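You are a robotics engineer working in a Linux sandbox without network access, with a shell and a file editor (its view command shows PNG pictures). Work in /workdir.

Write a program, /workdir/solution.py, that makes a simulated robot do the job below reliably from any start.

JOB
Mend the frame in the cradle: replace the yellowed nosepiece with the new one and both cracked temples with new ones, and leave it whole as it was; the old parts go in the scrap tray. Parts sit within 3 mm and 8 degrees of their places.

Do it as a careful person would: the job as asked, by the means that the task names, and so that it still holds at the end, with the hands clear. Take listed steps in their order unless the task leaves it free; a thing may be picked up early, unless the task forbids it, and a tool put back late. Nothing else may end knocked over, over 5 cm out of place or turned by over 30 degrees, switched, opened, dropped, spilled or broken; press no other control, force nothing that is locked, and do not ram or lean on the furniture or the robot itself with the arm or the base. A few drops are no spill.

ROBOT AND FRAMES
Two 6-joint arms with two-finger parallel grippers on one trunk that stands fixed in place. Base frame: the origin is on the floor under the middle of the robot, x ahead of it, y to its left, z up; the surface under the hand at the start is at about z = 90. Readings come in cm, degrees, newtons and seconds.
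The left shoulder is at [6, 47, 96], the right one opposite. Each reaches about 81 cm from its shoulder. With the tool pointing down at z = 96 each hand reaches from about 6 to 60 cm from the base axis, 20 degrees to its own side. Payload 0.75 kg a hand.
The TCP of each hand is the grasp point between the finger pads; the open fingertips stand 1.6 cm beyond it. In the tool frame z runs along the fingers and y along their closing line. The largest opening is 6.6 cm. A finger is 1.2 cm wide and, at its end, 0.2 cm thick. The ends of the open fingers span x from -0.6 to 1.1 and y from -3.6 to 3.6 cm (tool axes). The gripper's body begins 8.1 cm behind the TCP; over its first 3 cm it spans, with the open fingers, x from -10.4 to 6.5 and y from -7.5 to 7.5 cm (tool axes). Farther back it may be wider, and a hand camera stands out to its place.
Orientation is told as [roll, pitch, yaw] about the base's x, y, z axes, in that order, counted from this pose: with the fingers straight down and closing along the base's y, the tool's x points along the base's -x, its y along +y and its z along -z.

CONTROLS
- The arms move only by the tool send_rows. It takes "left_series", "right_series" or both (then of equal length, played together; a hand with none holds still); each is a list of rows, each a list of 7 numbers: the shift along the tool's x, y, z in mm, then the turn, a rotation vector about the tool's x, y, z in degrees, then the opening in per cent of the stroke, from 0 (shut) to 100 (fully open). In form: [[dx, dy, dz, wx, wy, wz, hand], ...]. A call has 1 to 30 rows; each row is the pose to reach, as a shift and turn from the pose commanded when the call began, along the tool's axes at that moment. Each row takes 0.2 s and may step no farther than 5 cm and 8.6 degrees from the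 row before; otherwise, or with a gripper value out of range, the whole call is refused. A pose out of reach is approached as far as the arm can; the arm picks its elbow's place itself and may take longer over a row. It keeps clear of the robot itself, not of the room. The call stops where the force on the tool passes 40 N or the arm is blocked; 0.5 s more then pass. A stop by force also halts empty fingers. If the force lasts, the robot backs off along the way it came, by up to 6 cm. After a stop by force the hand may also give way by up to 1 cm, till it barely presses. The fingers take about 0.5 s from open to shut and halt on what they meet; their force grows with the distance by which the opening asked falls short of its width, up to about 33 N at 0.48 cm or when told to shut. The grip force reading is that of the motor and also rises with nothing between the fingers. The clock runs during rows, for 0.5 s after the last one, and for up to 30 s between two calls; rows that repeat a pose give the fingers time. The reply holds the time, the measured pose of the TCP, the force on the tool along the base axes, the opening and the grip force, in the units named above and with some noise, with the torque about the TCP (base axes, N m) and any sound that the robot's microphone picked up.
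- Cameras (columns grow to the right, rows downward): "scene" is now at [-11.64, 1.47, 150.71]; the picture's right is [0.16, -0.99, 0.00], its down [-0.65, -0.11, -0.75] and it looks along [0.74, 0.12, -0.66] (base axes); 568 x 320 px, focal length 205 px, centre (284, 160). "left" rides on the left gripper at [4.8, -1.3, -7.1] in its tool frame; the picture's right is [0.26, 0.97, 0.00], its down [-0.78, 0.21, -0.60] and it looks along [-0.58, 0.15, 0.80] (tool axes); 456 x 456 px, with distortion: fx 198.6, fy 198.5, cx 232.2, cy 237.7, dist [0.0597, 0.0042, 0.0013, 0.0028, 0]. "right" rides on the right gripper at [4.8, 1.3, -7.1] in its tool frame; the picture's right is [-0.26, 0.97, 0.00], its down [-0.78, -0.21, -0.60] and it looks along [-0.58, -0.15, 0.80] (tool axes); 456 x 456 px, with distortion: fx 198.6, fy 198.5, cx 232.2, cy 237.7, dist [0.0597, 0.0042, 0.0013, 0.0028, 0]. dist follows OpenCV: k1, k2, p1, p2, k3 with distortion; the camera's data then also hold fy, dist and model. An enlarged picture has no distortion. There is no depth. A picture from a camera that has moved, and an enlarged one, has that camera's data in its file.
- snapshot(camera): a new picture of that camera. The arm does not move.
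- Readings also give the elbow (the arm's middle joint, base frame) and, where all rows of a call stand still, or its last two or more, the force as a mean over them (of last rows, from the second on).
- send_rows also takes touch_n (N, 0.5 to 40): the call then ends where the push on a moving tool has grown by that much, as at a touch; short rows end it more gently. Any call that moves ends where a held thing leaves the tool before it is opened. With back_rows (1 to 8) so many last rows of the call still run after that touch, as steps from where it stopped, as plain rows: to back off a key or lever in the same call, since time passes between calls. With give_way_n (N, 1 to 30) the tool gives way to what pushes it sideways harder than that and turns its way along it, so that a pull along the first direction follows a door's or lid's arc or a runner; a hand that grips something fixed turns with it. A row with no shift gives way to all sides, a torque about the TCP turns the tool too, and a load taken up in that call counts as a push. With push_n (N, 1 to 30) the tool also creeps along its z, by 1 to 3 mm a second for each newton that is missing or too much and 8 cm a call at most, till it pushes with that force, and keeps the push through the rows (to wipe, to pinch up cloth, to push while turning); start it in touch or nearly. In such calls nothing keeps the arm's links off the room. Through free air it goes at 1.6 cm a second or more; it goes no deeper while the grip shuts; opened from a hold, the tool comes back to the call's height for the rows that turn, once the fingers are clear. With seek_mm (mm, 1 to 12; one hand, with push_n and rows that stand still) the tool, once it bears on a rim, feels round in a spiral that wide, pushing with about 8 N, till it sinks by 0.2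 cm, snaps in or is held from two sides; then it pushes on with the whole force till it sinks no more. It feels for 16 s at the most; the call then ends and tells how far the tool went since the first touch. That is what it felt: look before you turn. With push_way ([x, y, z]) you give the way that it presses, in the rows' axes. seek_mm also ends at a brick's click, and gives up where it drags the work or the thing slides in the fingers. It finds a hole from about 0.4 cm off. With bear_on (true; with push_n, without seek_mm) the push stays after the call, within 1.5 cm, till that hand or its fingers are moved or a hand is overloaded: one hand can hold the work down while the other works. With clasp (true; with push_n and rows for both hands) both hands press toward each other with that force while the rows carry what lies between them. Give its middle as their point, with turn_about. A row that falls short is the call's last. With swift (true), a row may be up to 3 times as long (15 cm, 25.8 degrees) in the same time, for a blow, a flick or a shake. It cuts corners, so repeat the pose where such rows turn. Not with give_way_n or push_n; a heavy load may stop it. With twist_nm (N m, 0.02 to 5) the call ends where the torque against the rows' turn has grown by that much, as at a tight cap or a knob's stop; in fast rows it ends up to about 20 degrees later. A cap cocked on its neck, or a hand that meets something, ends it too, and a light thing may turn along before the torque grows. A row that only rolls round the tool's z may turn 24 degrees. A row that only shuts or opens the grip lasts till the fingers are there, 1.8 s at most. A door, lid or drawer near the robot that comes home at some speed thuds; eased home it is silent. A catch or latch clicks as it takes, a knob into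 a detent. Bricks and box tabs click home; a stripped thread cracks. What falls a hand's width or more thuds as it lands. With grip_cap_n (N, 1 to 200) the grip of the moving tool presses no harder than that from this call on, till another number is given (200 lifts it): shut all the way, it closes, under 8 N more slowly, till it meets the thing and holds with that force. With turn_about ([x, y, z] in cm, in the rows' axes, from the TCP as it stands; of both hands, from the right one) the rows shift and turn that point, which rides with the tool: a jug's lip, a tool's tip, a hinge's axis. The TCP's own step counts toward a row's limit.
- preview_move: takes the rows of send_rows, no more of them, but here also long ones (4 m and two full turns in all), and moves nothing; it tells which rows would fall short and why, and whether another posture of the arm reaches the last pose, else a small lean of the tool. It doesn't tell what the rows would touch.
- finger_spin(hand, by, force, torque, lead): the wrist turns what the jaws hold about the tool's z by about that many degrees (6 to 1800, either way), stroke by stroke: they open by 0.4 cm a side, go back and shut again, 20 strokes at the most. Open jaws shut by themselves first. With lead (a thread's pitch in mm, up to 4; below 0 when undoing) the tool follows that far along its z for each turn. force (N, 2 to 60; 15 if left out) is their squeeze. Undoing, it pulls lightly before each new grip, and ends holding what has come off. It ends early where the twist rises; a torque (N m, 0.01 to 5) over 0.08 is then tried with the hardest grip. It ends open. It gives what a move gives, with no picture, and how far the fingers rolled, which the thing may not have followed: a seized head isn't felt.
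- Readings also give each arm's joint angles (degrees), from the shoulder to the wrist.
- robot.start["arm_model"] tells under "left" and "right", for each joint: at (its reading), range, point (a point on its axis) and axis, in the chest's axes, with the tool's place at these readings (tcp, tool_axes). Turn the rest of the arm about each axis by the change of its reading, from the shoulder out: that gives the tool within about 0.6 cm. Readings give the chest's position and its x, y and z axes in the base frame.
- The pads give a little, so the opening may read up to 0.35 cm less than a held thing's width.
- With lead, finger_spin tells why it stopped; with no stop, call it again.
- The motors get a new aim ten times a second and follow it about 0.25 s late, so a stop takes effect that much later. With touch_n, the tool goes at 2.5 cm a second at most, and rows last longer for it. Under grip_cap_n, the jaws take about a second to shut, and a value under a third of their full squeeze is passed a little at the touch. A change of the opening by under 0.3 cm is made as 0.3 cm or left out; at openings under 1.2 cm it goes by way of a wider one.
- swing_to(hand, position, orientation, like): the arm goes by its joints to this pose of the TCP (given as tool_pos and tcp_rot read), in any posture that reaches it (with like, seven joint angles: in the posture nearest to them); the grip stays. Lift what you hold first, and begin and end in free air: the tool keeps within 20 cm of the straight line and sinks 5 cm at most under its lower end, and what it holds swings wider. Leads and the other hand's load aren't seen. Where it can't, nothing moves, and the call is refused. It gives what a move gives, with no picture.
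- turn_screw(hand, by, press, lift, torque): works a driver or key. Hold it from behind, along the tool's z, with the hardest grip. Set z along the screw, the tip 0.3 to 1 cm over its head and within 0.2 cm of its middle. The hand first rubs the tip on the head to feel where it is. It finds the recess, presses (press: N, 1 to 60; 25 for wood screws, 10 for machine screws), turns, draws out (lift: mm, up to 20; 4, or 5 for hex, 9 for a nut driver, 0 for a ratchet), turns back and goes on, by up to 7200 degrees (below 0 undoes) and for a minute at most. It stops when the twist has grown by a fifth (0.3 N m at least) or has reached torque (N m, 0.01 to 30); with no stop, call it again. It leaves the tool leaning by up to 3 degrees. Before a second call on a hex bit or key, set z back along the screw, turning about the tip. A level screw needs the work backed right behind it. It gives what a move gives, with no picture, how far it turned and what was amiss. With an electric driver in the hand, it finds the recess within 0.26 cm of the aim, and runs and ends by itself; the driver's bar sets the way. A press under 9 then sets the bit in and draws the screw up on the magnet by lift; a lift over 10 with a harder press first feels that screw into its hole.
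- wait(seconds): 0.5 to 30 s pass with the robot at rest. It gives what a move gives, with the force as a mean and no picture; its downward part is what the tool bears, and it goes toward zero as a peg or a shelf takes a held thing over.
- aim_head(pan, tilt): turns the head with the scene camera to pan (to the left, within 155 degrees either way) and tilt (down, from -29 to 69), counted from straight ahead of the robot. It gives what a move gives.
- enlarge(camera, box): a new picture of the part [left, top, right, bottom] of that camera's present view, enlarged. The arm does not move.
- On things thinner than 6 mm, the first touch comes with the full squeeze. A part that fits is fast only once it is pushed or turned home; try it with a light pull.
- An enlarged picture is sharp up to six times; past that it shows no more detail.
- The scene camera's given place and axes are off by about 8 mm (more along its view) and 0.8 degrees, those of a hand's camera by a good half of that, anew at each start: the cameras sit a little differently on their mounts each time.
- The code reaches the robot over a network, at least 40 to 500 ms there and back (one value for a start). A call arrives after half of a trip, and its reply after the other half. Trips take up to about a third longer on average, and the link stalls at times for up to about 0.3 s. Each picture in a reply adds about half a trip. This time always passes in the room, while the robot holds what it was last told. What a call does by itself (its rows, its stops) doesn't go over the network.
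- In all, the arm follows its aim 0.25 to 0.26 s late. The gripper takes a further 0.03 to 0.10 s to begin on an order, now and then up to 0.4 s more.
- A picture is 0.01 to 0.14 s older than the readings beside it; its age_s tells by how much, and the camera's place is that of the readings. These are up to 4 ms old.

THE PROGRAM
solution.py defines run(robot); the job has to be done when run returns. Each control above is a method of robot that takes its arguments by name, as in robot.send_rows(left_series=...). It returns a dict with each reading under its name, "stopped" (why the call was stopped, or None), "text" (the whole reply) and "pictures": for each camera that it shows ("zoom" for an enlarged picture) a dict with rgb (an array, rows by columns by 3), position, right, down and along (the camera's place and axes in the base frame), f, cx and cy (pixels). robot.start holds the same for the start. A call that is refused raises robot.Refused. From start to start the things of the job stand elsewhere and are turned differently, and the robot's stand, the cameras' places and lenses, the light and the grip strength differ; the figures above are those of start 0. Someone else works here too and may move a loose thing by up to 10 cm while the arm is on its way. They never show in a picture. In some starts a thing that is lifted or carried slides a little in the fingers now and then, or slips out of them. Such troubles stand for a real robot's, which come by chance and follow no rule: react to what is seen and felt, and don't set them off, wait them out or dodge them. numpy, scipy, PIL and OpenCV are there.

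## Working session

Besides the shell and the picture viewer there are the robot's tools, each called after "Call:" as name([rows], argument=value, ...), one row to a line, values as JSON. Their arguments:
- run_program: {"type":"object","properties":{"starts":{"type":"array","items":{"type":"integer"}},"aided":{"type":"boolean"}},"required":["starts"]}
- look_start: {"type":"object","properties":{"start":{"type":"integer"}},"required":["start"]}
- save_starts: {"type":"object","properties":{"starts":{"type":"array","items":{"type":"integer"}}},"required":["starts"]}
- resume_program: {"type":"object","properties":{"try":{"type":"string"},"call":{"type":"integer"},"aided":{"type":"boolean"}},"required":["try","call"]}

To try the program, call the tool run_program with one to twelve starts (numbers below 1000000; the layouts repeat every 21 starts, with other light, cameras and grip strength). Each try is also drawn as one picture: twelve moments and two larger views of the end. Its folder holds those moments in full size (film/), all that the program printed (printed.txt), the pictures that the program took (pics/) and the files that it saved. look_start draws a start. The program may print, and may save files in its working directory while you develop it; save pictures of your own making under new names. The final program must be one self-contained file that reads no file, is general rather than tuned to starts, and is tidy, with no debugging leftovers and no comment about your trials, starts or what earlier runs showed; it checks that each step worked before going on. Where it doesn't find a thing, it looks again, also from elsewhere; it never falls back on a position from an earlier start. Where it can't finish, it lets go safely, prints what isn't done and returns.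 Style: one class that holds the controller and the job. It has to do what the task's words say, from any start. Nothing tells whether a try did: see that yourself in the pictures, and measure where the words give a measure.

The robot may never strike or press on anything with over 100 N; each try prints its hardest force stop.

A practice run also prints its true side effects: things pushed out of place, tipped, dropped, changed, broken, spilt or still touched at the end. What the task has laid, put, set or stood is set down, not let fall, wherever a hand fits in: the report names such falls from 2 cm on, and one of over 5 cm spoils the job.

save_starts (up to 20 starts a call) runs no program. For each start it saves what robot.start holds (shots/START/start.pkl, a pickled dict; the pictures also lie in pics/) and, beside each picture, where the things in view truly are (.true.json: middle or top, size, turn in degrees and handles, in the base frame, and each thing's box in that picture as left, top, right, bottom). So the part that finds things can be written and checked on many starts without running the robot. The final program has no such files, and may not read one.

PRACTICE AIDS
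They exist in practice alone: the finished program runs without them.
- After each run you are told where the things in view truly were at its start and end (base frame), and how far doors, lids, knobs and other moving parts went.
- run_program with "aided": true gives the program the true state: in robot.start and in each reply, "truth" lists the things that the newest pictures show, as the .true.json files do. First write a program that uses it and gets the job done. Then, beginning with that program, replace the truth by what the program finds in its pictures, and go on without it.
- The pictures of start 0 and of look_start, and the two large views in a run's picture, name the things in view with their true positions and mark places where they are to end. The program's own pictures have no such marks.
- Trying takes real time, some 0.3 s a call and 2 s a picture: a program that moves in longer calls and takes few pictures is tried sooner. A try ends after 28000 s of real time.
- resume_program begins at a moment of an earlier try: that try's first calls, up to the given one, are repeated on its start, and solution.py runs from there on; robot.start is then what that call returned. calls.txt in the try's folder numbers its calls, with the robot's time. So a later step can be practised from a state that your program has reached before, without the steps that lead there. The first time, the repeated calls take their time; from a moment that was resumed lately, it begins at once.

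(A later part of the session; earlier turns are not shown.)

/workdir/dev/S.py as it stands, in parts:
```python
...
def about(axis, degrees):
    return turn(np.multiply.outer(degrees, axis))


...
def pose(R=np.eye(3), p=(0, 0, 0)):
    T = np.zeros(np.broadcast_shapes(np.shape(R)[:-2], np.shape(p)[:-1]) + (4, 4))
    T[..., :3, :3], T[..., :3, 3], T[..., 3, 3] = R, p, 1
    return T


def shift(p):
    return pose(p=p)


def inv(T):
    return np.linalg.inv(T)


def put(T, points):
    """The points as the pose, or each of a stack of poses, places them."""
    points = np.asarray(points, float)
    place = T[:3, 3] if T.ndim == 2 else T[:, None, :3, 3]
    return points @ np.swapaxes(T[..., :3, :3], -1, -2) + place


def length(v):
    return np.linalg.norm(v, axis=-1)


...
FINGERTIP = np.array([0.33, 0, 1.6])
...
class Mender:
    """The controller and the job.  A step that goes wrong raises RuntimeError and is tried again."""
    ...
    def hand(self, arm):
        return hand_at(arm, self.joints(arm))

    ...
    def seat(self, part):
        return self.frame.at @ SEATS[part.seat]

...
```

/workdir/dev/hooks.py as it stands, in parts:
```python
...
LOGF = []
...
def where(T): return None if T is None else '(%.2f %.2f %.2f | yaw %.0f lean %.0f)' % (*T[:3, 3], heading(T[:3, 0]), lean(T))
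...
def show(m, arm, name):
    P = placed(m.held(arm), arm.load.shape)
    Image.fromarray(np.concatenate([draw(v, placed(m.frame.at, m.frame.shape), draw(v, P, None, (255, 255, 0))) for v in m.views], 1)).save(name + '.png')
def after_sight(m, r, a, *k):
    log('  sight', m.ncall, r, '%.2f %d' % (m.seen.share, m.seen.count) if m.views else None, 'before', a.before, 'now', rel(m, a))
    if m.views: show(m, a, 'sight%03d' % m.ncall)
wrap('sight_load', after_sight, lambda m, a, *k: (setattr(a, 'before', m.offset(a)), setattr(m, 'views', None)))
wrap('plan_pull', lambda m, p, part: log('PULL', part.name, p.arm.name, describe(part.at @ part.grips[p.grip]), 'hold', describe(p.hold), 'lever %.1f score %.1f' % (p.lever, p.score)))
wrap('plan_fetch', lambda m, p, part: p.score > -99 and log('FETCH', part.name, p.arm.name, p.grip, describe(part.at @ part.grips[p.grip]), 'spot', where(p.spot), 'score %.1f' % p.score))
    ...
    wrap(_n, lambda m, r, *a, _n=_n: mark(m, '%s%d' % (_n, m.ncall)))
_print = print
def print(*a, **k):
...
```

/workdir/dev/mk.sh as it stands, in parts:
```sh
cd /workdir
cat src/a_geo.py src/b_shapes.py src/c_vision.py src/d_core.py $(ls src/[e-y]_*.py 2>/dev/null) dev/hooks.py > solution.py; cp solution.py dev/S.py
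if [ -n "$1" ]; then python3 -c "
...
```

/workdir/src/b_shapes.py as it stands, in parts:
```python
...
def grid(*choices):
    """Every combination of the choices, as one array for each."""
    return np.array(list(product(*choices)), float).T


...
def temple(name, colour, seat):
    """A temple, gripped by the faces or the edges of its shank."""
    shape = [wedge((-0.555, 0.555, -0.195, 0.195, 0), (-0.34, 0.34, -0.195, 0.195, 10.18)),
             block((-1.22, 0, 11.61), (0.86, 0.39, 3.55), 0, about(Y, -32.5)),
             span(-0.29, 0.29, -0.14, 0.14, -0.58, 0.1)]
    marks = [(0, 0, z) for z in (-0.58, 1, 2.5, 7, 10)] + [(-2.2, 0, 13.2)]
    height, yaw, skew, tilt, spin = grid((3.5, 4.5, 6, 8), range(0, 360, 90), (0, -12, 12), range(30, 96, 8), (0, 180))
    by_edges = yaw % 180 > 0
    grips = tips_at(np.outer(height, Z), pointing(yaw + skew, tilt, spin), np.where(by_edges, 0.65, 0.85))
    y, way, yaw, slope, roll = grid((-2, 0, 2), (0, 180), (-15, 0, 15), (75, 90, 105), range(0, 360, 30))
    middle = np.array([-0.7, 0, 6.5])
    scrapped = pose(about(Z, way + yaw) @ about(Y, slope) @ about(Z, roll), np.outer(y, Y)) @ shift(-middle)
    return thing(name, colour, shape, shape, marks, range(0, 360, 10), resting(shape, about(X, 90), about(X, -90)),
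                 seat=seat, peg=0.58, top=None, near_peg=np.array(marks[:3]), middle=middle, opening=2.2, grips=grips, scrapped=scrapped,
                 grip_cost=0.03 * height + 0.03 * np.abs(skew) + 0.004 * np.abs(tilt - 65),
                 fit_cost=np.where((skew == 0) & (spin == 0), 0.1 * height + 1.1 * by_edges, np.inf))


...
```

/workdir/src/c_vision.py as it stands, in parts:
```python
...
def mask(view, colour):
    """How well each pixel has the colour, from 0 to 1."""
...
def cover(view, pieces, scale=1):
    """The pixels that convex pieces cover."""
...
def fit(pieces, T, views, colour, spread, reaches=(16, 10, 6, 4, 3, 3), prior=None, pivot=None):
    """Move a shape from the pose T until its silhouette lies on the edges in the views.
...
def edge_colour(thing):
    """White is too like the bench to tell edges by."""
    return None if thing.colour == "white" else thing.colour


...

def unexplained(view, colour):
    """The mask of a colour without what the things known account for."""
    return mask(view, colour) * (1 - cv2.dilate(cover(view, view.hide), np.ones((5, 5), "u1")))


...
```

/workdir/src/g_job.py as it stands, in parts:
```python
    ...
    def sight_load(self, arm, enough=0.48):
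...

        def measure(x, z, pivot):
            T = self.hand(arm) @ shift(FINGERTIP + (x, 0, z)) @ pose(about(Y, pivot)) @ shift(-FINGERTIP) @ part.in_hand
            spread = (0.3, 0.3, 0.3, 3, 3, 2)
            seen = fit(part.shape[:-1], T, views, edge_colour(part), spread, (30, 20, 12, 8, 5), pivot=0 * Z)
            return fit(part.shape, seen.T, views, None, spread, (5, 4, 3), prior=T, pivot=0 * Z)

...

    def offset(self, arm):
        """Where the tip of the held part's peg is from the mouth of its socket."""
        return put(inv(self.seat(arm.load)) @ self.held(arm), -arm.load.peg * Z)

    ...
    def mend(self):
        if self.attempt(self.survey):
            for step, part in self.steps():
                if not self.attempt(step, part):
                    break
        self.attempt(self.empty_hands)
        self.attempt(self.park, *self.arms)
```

View /tmp/m.png

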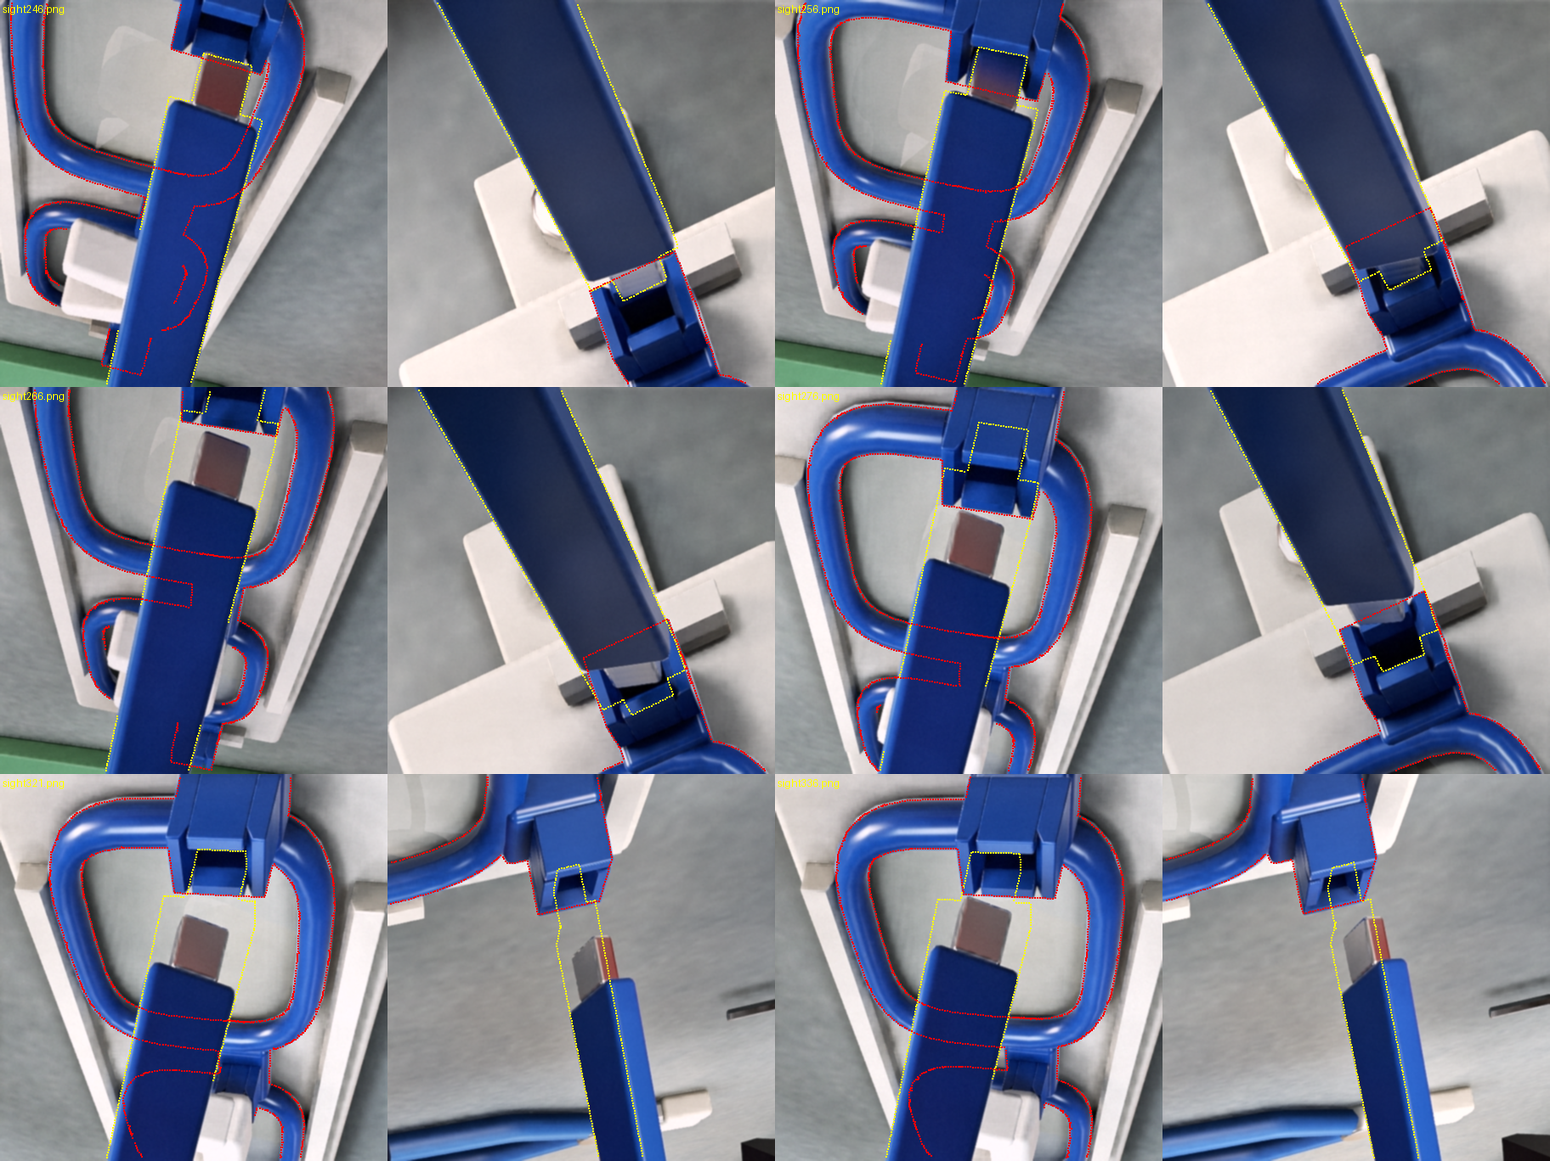

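```bash
cd /workdir; python3 - <<'E'
p='src/g_job.py'; s=open(p).read()
old=s[s.index("        def measure(x, z, pivot):"):s.index("    def offset(")]
new='''        seen = fit_held(part, self.hand(arm), views, self.seat(part), enough)
        self.views, self.seen = views, seen  #DEV
        if seen.share > 0.42:
            part.in_hand = inv(self.hand(arm)) @ seen.T
        return seen.share > 0.42

'''
s=s.replace(old,new); open(p,'w').write(s)
p='src/c_vision.py'; s=open(p).read()
s=s.replace('def unexplained(','''def miscoloured(part, T, views, seat):
    """How much of a temple's end isn't blue where its shank would be, or is blue where its peg would be."""
    wrong, whole = 0, 1
    above_mouth = np.clip(put(inv(T), seat[:3, 3])[2], -part.peg, 0)
    for view in views:
        shank, peg = (cover(view, [put(T, np.c_[piece[:, :2], np.clip(piece[:, 2], above_mouth, 1)])]) for piece in part.shape[::2])
        seen, blue = 1 - cover(view, view.hide), mask(view, part.colour)
        wrong += (seen * np.where(shank, 1 - blue, peg * blue)).sum()
        whole += (seen * (shank | peg)).sum()
    return wrong / whole


def fit_held(part, hand, views, seat, enough):
    """Fit a part that the hand holds; it is where it was, unless it fits clearly better having slid."""
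    was, spread = hand @ part.in_hand, (0.3, 0.3, 0.3, 3, 3, 2)

    def measure(x, z, pivot, reaches):
        T = hand @ shift(FINGERTIP + (x, 0, z)) @ pose(about(Y, pivot)) @ shift(-FINGERTIP) @ part.in_hand
        seen = fit(part.shape[:-1], T, views, edge_colour(part), spread, reaches, pivot=0 * Z)
        seen = fit(part.shape, seen.T, views, None, spread, (5, 4, 3), prior=T, pivot=0 * Z)
        seen.wrong = 0 if part.top else miscoloured(part, seen.T, views, seat)
        seen.merit = seen.share - seen.wrong - 0.1 * length((seen.T - was)[:3, 3]) - 0.004 * abs(pivot)
        return seen

    fits = [measure(0, 0, 0, reaches) for reaches in ((12, 8, 5), (30, 20, 12, 8, 5))]
    if max(seen.merit for seen in fits) < enough:
        fits += [measure(*slid, (24, 14, 8, 5)) for slid in grid((-0.35, 0, 0.35), (-0.7, -0.35, 0, 0.35), (-14, 0, 14)).T]
    return max(fits, key=lambda seen: seen.merit * np.sqrt(seen.count / seen.share if seen.share else 0))


def unexplained(''')
open(p,'w').write(s)
p='src/b_shapes.py'; s=open(p).read()
s=s.replace("1.1 * by_edges","1.4 * by_edges"); open(p,'w').write(s)
p='dev/hooks.py'; s=open(p).read()
s=s.replace("_print = print","""_fit_held = fit_held
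def fit_held(part, hand, views, seat, enough):
    r = _fit_held(part, hand, views, seat, enough)
    if LOGF and LOGF[0]:
        vs = [{**vars(v), 'masks': {}, 'image': cv2.imencode('.jpg', np.clip(v.image, 0, 255).astype('u1'), [1, 97, cv2.IMWRITE_JPEG_SAMPLING_FACTOR, cv2.IMWRITE_JPEG_SAMPLING_FACTOR_444])[1]} for v in views]
        pickle.dump(dict(name=part.name, in_hand=part.in_hand, hand=hand, views=vs, seat=seat, enough=enough, T=r.T), open('held%03d.pkl' % CUR[-1].ncall, 'wb'))
    return r
_print = print""")
s=s.replace("'%.2f %d' % (m.seen.share, m.seen.count) if m.views","'%.2f %d w%.2f' % (m.seen.share, m.seen.count, m.seen.wrong) if m.views")
s=s.replace(".save(name + '.png')",".save(name + '.jpg', quality=88)")
s=s.replace("'lever %.1f score %.1f' % (p.lever, p.score)","'lever %.1f gap %.1f score %.1f' % (p.lever, p.gap, p.score)")
open(p,'w').write(s)
E
bash dev/mk.sh <<'E'
def test(robot):
    Mender(robot).mend()
E
df -h /workdir | tail -1; du -sh runs
```

```text
/dev/vda        252G  2.4G   79G   3% /
752M	runs
```

Call:
run_program(starts=[65,69,70,71,74,80])

```text
start 65: the program ran to its end; ended at 704 s after 599 calls; force stops 0; side effects: none; picture: runs/029_start65/film.png
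truly, at the start (base frame, cm): glasses front middle [40.0, 19.0, 91.8], turned -90.0 degrees; new nosepiece middle [47.2, 28.2, 90.6], turned -128.0 degrees; new temple middle [44.5, 2.5, 97.9], turned -82.0 degrees; new temple middle [45.2, -2.2, 97.9], turned -82.0 degrees; yellowed nosepiece middle [40.2, 19.0, 92.6], turned -90.0 degrees; cracked temple middle [39.9, 25.4, 98.9], turned -90.0 degrees; cracked temple middle [39.9, 12.7, 98.9], turned -90.0 degrees; scrap tray top [39.5, 37.5, 90.4], turned -90.0 degrees; scrap tray middle [39.5, 37.5, 91.7], turned -90.0 degrees; optical screwdriver middle [54.7, 37.4, 90.5], turned -84.0 degrees; spares board middle [41.4, -0.3, 91.7], turned -82.0 degrees; right bench top drawer middle [41.6, 18.0, 77.3], slid to -0.0 (shut 0.0, open 29.0); blue round glasses left temple middle [55.4, 5.5, 92.9], turned to 0.0 degrees (shut 85.0, open 0.0); nose pad pliers middle [64.7, 28.1, 90.5], turned 80.0 degrees; nose pad pliers arm middle [66.7, 27.4, 90.5], turned to -0.0 degrees (shut 0.0, open 25.0); black glasses case lid middle [57.0, 56.0, 94.6], turned to -0.0 degrees (shut 0.0, open 105.0)
truly, at the end (base frame, cm): glasses front middle [40.0, 19.1, 91.8], turned -91.0 degrees; new nosepiece middle [40.2, 19.1, 92.6], turned -90.0 degrees; new temple middle [44.5, 2.7, 97.9], turned -81.0 degrees; new temple middle [28.2, 19.7, 90.2], turned -65.0 degrees; yellowed nosepiece middle [39.5, 37.5, 91.5], turned -97.0 degrees; cracked temple middle [39.5, 36.7, 90.6], turned -97.0 degrees; cracked temple middle [39.6, 40.1, 90.9], turned -106.0 degrees; scrap tray top [39.6, 37.5, 90.4], turned -90.0 degrees; scrap tray middle [39.6, 37.5, 91.7], turned -90.0 degrees; optical screwdriver middle [54.7, 37.4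, 90.5], turned -84.0 degrees; black glasses case lid middle [57.0, 56.0, 94.6], turned to -0.0 degrees (shut 0.0, open 105.0); glasses case middle [57.0, 56.0, 91.4], turned -90.0 degrees
truly, parts that move: right bench top drawer slides from 0 (shut) to 290 (open) mm: -0 at the start, -0 to -0 on the way, -0 at the end; blue round glasses left temple turns from 85 (shut) to 0 (open) degrees: 0 at the start, 0 to 0 on the way, 0 at the end; nose pad pliers arm turns from 0 (shut) to 25 (open) degrees: -0 at the start, -0 to -0 on the way, -0 at the end; black glasses case lid turns from 0 (shut) to 105 (open) degrees: -0 at the start, -0 to -0 on the way, -0 at the end; right bench third drawer slides from 0 (shut) to 290 (open) mm: 0 at the start, 0 to 0 on the way, 0 at the end; blue round glasses right temple turns from 85 (shut) to 0 (open) degrees: 0 at the start, 0 to 0 on the way, 0 at the end; frame warmer mode dial turns from 0 (shut) to 100 (open) degrees: 0 at the start, 0 to 0 on the way, 0 at the end
the new right temple isn't seen well in the hand
the peg of the new right temple doesn't find its socket
the peg of the new right temple doesn't find its socket
the peg of the new right temple doesn't find its socket

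start 69: the program ran to its end; ended at 560 s after 370 calls; force stops 0; side effects: none; picture: runs/029_start69/film.png
truly, at the start (base frame, cm): glasses front middle [45.0, 19.0, 91.8], turned -90.0 degrees; new nosepiece middle [35.3, 17.3, 90.6], turned -32.0 degrees; new temple middle [44.3, 5.3, 97.9], turned -84.0 degrees; new temple middle [44.8, 0.5, 97.9], turned -84.0 degrees; yellowed nosepiece middle [45.2, 19.0, 92.6], turned -90.0 degrees; cracked temple middle [44.9, 25.4, 98.9], turned -90.0 degrees; cracked temple middle [44.9, 12.7, 98.9], turned -90.0 degrees; scrap tray top [44.5, 37.5, 90.4], turned -90.0 degrees; scrap tray middle [44.5, 37.5, 91.7], turned -90.0 degrees; optical screwdriver middle [59.7, 37.4, 90.5], turned -84.0 degrees; black glasses case lid middle [62.0, 56.0, 94.6], turned to -0.0 degrees (shut 0.0, open 105.0); glasses case middle [62.0, 56.0, 91.4], turned -90.0 degrees; right bench top drawer middle [46.6, 18.0, 77.3], slid to -0.0 (shut 0.0, open 29.0); nose pad pliers middle [69.7, 28.1, 90.5], turned 80.0 degrees; spares board middle [41.0, 2.5, 91.7], turned -84.0 degrees; nose pad pliers arm middle [71.7, 27.4, 90.5], turned to -0.0 degrees (shut 0.0, open 25.0)
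truly, at the end (base frame, cm): glasses front middle [45.0, 19.1, 91.8], turned -89.0 degrees; new nosepiece middle [45.1, 19.1, 92.6], turned -89.0 degrees; new temple middle [44.8, 25.5, 98.9], turned -95.0 degrees; new temple middle [44.9, 12.8, 98.9], turned -94.0 degrees; yellowed nosepiece middle [40.7, 37.2, 91.4], turned -148.0 degrees; cracked temple middle [44.4, 38.2, 90.6], turned 61.0 degrees; cracked temple middle [44.5, 38.5, 91.3], turned 67.0 degrees; scrap tray top [44.4, 37.9, 90.4], turned -90.0 degrees; scrap tray middle [44.4, 37.9, 91.7], turned -90.0 degrees; optical screwdriver middle [59.7, 37.4, 90.5], turned -84.0 degrees
truly, parts that move: black glasses case lid turns from 0 (shut) to 105 (open) degrees: -0 at the start, -0 to -0 on the way, -0 at the end; right bench top drawer slides from 0 (shut) to 290 (open) mm: -0 at the start, -0 to -0 on the way, -0 at the end; nose pad pliers arm turns from 0 (shut) to 25 (open) degrees: -0 at the start, -0 to -0 on the way, -0 at the end; blue round glasses left temple turns from 85 (shut) to 0 (open) degrees: 0 at the start, 0 to 0 on the way, 0 at the end; right bench third drawer slides from 0 (shut) to 290 (open) mm: 0 at the start, 0 to 0 on the way, 0 at the end; blue round glasses right temple turns from 85 (shut) to 0 (open) degrees: 0 at the start, 0 to 0 on the way, 0 at the end; frame warmer mode dial turns from 0 (shut) to 100 (open) degrees: 0 at the start, 0 to 0 on the way, 0 at the end

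start 70: the program ran to its end; ended at 734 s after 558 calls; force stops 0; side effects: none; picture: runs/029_start70/film.png
truly, at the start (base frame, cm): glasses front middle [40.0, 19.0, 91.8], turned -90.0 degrees; new nosepiece middle [41.5, -6.3, 90.6], turned 78.0 degrees; new temple middle [38.6, 3.0, 97.9], turned -90.0 degrees; new temple middle [38.6, -1.8, 97.9], turned -90.0 degrees; yellowed nosepiece middle [40.2, 19.0, 92.6], turned -90.0 degrees; cracked temple middle [39.9, 25.4, 98.9], turned -90.0 degrees; cracked temple middle [39.9, 12.7, 98.9], turned -90.0 degrees; scrap tray top [39.5, 37.5, 90.4], turned -90.0 degrees; scrap tray middle [39.5, 37.5, 91.7], turned -90.0 degrees; optical screwdriver middle [54.7, 37.4, 90.5], turned -84.0 degrees; black glasses case lid middle [57.0, 56.0, 94.6], turned to -0.0 degrees (shut 0.0, open 105.0); glasses case middle [57.0, 56.0, 91.4], turned -90.0 degrees; nose pad pliers middle [64.7, 28.1, 90.5], turned 80.0 degrees; nose pad pliers arm middle [66.7, 27.4, 90.5], turned to -0.0 degrees (shut 0.0, open 25.0); right bench top drawer middle [41.6, 18.0, 77.3], slid to -0.0 (shut 0.0, open 29.0); frame warmer mode dial middle [73.8, 51.0, 95.8], turned to 0.0 degrees (shut 0.0, open 100.0)
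truly, at the end (base frame, cm): glasses front middle [40.0, 19.0, 91.8], turned -91.0 degrees; new nosepiece middle [32.1, 15.8, 90.8], turned 52.0 degrees; new temple middle [38.6, 3.0, 97.9], turned -90.0 degrees; new temple middle [38.6, -1.8, 97.9], turned -90.0 degrees; yellowed nosepiece middle [35.1, 37.7, 91.0], turned 115.0 degrees; cracked temple middle [38.7, 38.1, 90.6], turned 0.0 degrees; cracked temple middle [39.0, 35.5, 90.9], turned 41.0 degrees; scrap tray top [39.5, 37.5, 90.4], turned -90.0 degrees; scrap tray middle [39.5, 37.5, 91.7], turned -90.0 degrees; optical screwdriver middle [54.7, 37.4, 90.5], turned -84.0 degrees; black glasses case lid middle [57.0, 56.0, 94.6], turned to -0.0 degrees (shut 0.0, open 105.0)
truly, parts that move: black glasses case lid turns from 0 (shut) to 105 (open) degrees: -0 at the start, -0 to -0 on the way, -0 at the end; nose pad pliers arm turns from 0 (shut) to 25 (open) degrees: -0 at the start, -0 to -0 on the way, -0 at the end; right bench top drawer slides from 0 (shut) to 290 (open) mm: -0 at the start, -0 to -0 on the way, -0 at the end; frame warmer mode dial turns from 0 (shut) to 100 (open) degrees: 0 at the start, 0 to 0 on the way, 0 at the end; blue round glasses left temple turns from 85 (shut) to 0 (open) degrees: 0 at the start, 0 to 0 on the way, 0 at the end; right bench third drawer slides from 0 (shut) to 290 (open) mm: 0 at the start, 0 to 0 on the way, 0 at the end; blue round glasses right temple turns from 85 (shut) to 0 (open) degrees: 0 at the start, 0 to 0 on the way, 0 at the end
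the new nosepiece isn't found
the new nosepiece isn't found
the new nosepiece isn't found
the new nosepiece isn't found

start 71: the program ran to its end; ended at 232 s after 119 calls; force stops 0; side effects: none; picture: runs/029_start71/film.png
truly, at the start (base frame, cm): glasses front middle [40.0, 9.0, 91.8], turned -90.0 degrees; new temple middle [42.3, -7.7, 97.9], turned -79.0 degrees; new temple middle [43.2, -12.4, 97.9], turned -79.0 degrees; yellowed nosepiece middle [40.2, 9.0, 92.6], turned -90.0 degrees; cracked temple middle [39.9, 15.4, 98.9], turned -90.0 degrees; cracked temple middle [39.9, 2.7, 98.9], turned -90.0 degrees; scrap tray top [39.5, 27.5, 90.4], turned -90.0 degrees; scrap tray middle [39.5, 27.5, 91.7], turned -90.0 degrees; optical screwdriver middle [54.7, 27.4, 90.5], turned -84.0 degrees; black glasses case lid middle [57.0, 46.0, 94.6], turned to -0.0 degrees (shut 0.0, open 105.0); glasses case middle [57.0, 46.0, 91.4], turned -90.0 degrees; nose pad pliers middle [64.7, 18.1, 90.5], turned 80.0 degrees; right bench top drawer middle [41.6, 8.0, 77.3], slid to -0.0 (shut 0.0, open 29.0); nose pad pliers arm middle [66.7, 17.4, 90.5], turned to -0.0 degrees (shut 0.0, open 25.0); spares board middle [39.3, -10.7, 91.7], turned -79.0 degrees
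truly, at the end (base frame, cm): glasses front middle [29.8, 7.1, 92.1], turned -167.0 degrees; new nosepiece middle [47.4, 13.5, 90.6], turned -134.0 degrees; new temple middle [42.3, -7.7, 97.9], turned -79.0 degrees; new temple middle [43.2, -12.4, 97.9], turned -79.0 degrees; yellowed nosepiece middle [30.0, 6.4, 91.9], turned -167.0 degrees; cracked temple middle [39.9, 27.3, 90.6], turned 138.0 degrees; cracked temple middle [25.2, -1.1, 91.6], turned -167.0 degrees; scrap tray top [39.5, 27.5, 90.4], turned -90.0 degrees; scrap tray middle [39.5, 27.5, 91.7], turned -90.0 degrees; spares board middle [39.3, -10.7, 91.7], turned -79.0 degrees; black glasses case lid middle [57.0, 46.0, 94.6], turned to -0.0 degrees (shut 0.0, open 105.0); optical screwdriver middle [54.7, 27.4, 90.5], turned -84.0 degrees
truly, parts that move: black glasses case lid turns from 0 (shut) to 105 (open) degrees: -0 at the start, -0 to -0 on the way, -0 at the end; right bench top drawer slides from 0 (shut) to 290 (open) mm: -0 at the start, -0 to -0 on the way, -0 at the end; nose pad pliers arm turns from 0 (shut) to 25 (open) degrees: -0 at the start, -0 to -0 on the way, -0 at the end; blue round glasses left temple turns from 85 (shut) to 0 (open) degrees: 0 at the start, 0 to 0 on the way, 0 at the end; right bench third drawer slides from 0 (shut) to 290 (open) mm: 0 at the start, 0 to 0 on the way, 0 at the end; blue round glasses right temple turns from 85 (shut) to 0 (open) degrees: 0 at the start, 0 to 0 on the way, 0 at the end; frame warmer mode dial turns from 0 (shut) to 100 (open) degrees: 0 at the start, 0 to 0 on the way, 0 at the end
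the right hand's camera doesn't find the frame
the right hand's camera doesn't find the frame
the right hand's camera doesn't find the frame
the right hand's camera doesn't find the frame

start 74: the program ran to its end; ended at 522 s after 316 calls; force stops 0; side effects: none; picture: runs/029_start74/film.png
truly, at the start (base frame, cm): glasses front middle [40.0, -1.0, 91.8], turned -90.0 degrees; new nosepiece middle [48.1, -14.2, 90.6], turned -94.0 degrees; new temple middle [40.3, -17.2, 97.9], turned -97.0 degrees; new temple middle [39.7, -22.0, 97.9], turned -97.0 degrees; yellowed nosepiece middle [40.1, -1.0, 92.6], turned -90.0 degrees; cracked temple middle [39.9, 5.3, 98.9], turned -90.0 degrees; cracked temple middle [39.9, -7.4, 98.9], turned -90.0 degrees; scrap tray top [39.5, 17.5, 90.4], turned -90.0 degrees; scrap tray middle [39.5, 17.5, 91.7], turned -90.0 degrees; optical screwdriver middle [54.7, 17.4, 90.5], turned -84.0 degrees; spares board middle [36.5, -19.2, 91.7], turned -97.0 degrees; right bench top drawer middle [41.6, -2.0, 77.3], slid to -0.0 (shut 0.0, open 29.0); blue round glasses left temple middle [55.4, -14.5, 92.9], turned to 0.0 degrees (shut 85.0, open 0.0); nose pad pliers middle [64.7, 8.1, 90.5], turned 80.0 degrees; black glasses case lid middle [57.0, 36.0, 94.6], turned to -0.0 degrees (shut 0.0, open 105.0); nose pad pliers arm middle [66.7, 7.4, 90.5], turned to -0.0 degrees (shut 0.0, open 25.0)
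truly, at the end (base frame, cm): glasses front middle [40.0, -1.0, 91.8], turned -89.0 degrees; new nosepiece middle [40.1, -1.0, 92.6], turned -91.0 degrees; new temple middle [39.7, 5.4, 98.9], turned -90.0 degrees; new temple middle [39.9, -7.5, 98.9], turned -83.0 degrees; yellowed nosepiece middle [39.0, 18.7, 91.1], turned -102.0 degrees; cracked temple middle [40.0, 17.8, 90.6], turned 82.0 degrees; cracked temple middle [39.2, 15.3, 90.9], turned 76.0 degrees; scrap tray top [39.5, 17.5, 90.4], turned -90.0 degrees; spares board middle [36.5, -19.3, 91.7], turned -98.0 degrees; scrap tray middle [39.5, 17.5, 91.7], turned -90.0 degrees; black glasses case lid middle [57.0, 36.0, 94.6], turned to -0.0 degrees (shut 0.0, open 105.0); glasses case middle [57.0, 36.0, 91.4], turned -90.0 degrees; glasses middle [54.0, 57.4, 92.1], turned -84.0 degrees; optical screwdriver middle [54.7, 17.4, 90.5], turned -84.0 degrees
truly, parts that move: right bench top drawer slides from 0 (shut) to 290 (open) mm: -0 at the start, -0 to -0 on the way, -0 at the end; blue round glasses left temple turns from 85 (shut) to 0 (open) degrees: 0 at the start, 0 to 0 on the way, 0 at the end; black glasses case lid turns from 0 (shut) to 105 (open) degrees: -0 at the start, -0 to -0 on the way, -0 at the end; nose pad pliers arm turns from 0 (shut) to 25 (open) degrees: -0 at the start, -0 to -0 on the way, -0 at the end; right bench third drawer slides from 0 (shut) to 290 (open) mm: 0 at the start, 0 to 0 on the way, 0 at the end; blue round glasses right temple turns from 85 (shut) to 0 (open) degrees: 0 at the start, 0 to 0 on the way, 0 at the end; frame warmer mode dial turns from 0 (shut) to 100 (open) degrees: 0 at the start, 0 to 0 on the way, 0 at the end

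start 80: the program ran to its end; ended at 541 s after 305 calls; force stops 0; side effects: none; picture: runs/029_start80/film.png
truly, at the start (base frame, cm): glasses front middle [40.0, 14.0, 91.8], turned -90.0 degrees; new nosepiece middle [46.0, 4.2, 90.6], turned -70.0 degrees; new temple middle [41.3, -5.8, 97.9], turned -89.0 degrees; new temple middle [41.4, -10.6, 97.9], turned -89.0 degrees; yellowed nosepiece middle [40.2, 14.0, 92.6], turned -90.0 degrees; cracked temple middle [39.9, 20.3, 98.9], turned -90.0 degrees; cracked temple middle [39.9, 7.6, 98.9], turned -90.0 degrees; scrap tray top [39.5, 32.5, 90.4], turned -90.0 degrees; scrap tray middle [39.5, 32.5, 91.7], turned -90.0 degrees; optical screwdriver middle [54.7, 32.4, 90.5], turned -84.0 degrees; black glasses case lid middle [57.0, 51.0, 94.6], turned to -0.0 degrees (shut 0.0, open 105.0); glasses case middle [57.0, 51.0, 91.4], turned -90.0 degrees; nose pad pliers middle [64.7, 23.1, 90.5], turned 80.0 degrees; right bench top drawer middle [41.6, 13.0, 77.3], slid to -0.0 (shut 0.0, open 29.0)
truly, at the end (base frame, cm): glasses front middle [40.0, 14.0, 91.8], turned -91.0 degrees; new nosepiece middle [40.2, 14.0, 92.6], turned -91.0 degrees; new temple middle [40.0, 20.4, 98.9], turned -95.0 degrees; new temple middle [39.7, 7.6, 98.9], turned -88.0 degrees; yellowed nosepiece middle [39.6, 32.4, 91.1], turned 78.0 degrees; cracked temple middle [39.3, 32.4, 90.6], turned -96.0 degrees; cracked temple middle [39.8, 35.2, 90.9], turned -105.0 degrees; scrap tray top [39.5, 32.5, 90.4], turned -90.0 degrees; scrap tray middle [39.5, 32.5, 91.7], turned -90.0 degrees; optical screwdriver middle [54.7, 32.4, 90.5], turned -84.0 degrees; black glasses case lid middle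 [57.0, 51.0, 94.6], turned to -0.0 degrees (shut 0.0, open 105.0); spares board middle [37.7, -8.3, 91.7], turned -90.0 degrees; glasses case middle [57.0, 51.0, 91.4], turned -90.0 degrees
truly, parts that move: black glasses case lid turns from 0 (shut) to 105 (open) degrees: -0 at the start, -0 to -0 on the way, -0 at the end; right bench top drawer slides from 0 (shut) to 290 (open) mm: -0 at the start, -0 to -0 on the way, -0 at the end; blue round glasses left temple turns from 85 (shut) to 0 (open) degrees: 0 at the start, 0 to 0 on the way, 0 at the end; right bench third drawer slides from 0 (shut) to 290 (open) mm: 0 at the start, 0 to 0 on the way, 0 at the end; blue round glasses right temple turns from 85 (shut) to 0 (open) degrees: 0 at the start, 0 to 0 on the way, 0 at the end; nose pad pliers arm turns from 0 (shut) to 25 (open) degrees: -0 at the start, -0 to -0 on the way, -0 at the end; frame warmer mode dial turns from 0 (shut) to 100 (open) degrees: 0 at the start, 0 to 0 on the way, 0 at the end
```

```bash
cd /workdir && ls && wc -l src/*.py && ls runs | tail -20 && python3 dev/rep.py 29
```

```text
dev
pics
runs
shots
solution.py
src
start0
  248 src/a_geo.py
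  122 src/b_shapes.py
  270 src/c_vision.py
  227 src/d_core.py
  248 src/e_see.py
  159 src/f_plan.py
  268 src/g_job.py
 1542 total
027_start48
027_start49
027_start50
027_start51
028_start52
028_start53
028_start54
028_start55
028_start56
028_start57
028_start58
028_start59
028_start60
028_start61
029_start65
029_start69
029_start70
029_start71
029_start74
029_start80
029_start65 (no nosepiece#22) |pull:l,lv1.9 g0.86 pop@6 drop0.8 |pull:l,lv1.4 g0.74 pop@6 drop0.8 |pull:l,lv1.6 g2.12 pop@18 drop0.4 g1.78 |pick#166 ins(6)#206 snap@-15 g0.34 |pick#237 [!! the new right temple isn't seen well in the hand] [!! the peg of the new right temple doesn't find its socket] [!! the peg of the new right temple doesn't find its socket] [!! the peg of the new right temple doesn't find its socket] END 599 calls cpu 51
029_start69 |pull:l,lv1.9 g0.86 pop@-17 drop0.9 |pull:l,lv1.4 g0.65 pop@6 drop0.7 |pull:l,lv2.0 g2.12 pop@18 drop0.6 g1.69 |pick#147 ins(6)#187 snap@-18 g0.32 |pick#219 snap@-12 ins(9)#275 g0.32 |pick#290 snap@-6 ins(14)#368 END 370 calls cpu 28
029_start70 |pull:l,lv1.9 g0.83 pop@-21 drop1.0 |pull:l,lv1.3 g0.68 pop@6 drop0.8 |pull:l,lv1.7 g2.13 pop@-22 drop0.5 g1.82 |pick#144 aside (no nosepiece#153) (no nosepiece#162) (no nosepiece#164) (no nosepiece#173) (no nosepiece#178) (no nosepiece#188) (no nosepiece#198) (no nosepiece#208) (no nosepiece#219) (no nosepiece#229) (no nosepiece#240) (no nosepiece#250) [!! the new nosepiece isn't found] (no nosepiece#264) (no nosepiece#266) (no nosepiece#275) (no nosepiece#280) (no nosepiece#290) (no nosepiece#300) (no nosepiece#310) (no nosepiece#320) (no nosepiece#330) (no nosepiece#341) (no nosepiece#351) [!! the new nosepiece isn't found] (no nosepiece#365) (no nosepiece#367) (no nosepiece#377) (no nosepiece#382) (no nosepiece#392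) (no nosepiece#402) (no nosepiece#412) (no nosepiece#423) (no nosepiece#433) (no nosepiece#444) (no nosepiece#454) [!! the new nosepiece isn't found] (no nosepiece#468) (no nosepiece#470) (no nosepiece#480) (no nosepiece#485) (no nosepiece#495) (no nosepiece#505) (no nosepiece#515) (no nosepiece#526) (no nosepiece#536) (no nosepiece#547) (no nosepiece#557) [!! the new nosepiece isn't found] END 558 calls cpu 61
029_start71 |pull:l,lv1.2 g0.75 pop@6 drop0.9 |pull:l,lv1.3 [!! the right hand's camera doesn't find the frame] |pull:l,lv1.3 [!! the right hand's camera doesn't find the frame] |pull:l,lv1.3 [!! the right hand's camera doesn't find the frame] |pull:l,lv1.3 [!! the right hand's camera doesn't find the frame] END 119 calls cpu 29
029_start74 |pull:l,lv1.2 g0.72 pop@6 drop0.7 |pull:l,lv1.2 g0.65 pop@8 drop1.2 |pull:l,lv2.1 g2.1 pop@6 drop0.7 g1.7 |pick#137 aside g1.75 |pick#153 ins(6)#192 snap@-12 g0.33 |pick#222 snap@-12 ins(6)#262 g0.33 |pick#274 snap@-12 ins(6)#314 END 316 calls cpu 41
029_start80 |pull:l,lv1.9 g0.84 pop@6 drop0.8 |pull:l,lv1.3 g0.66 pop@-13 drop1.1 |pull:l,lv1.6 g2.16 pop@-18 drop0.3 g1.7 |pick#143 ins(6)#183 snap@-18 g0.8 |pick#215 snap@-12 ins(5)#251 g0.8 |pick#267 snap@-12 ins(5)#303 END 305 calls cpu 30
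```

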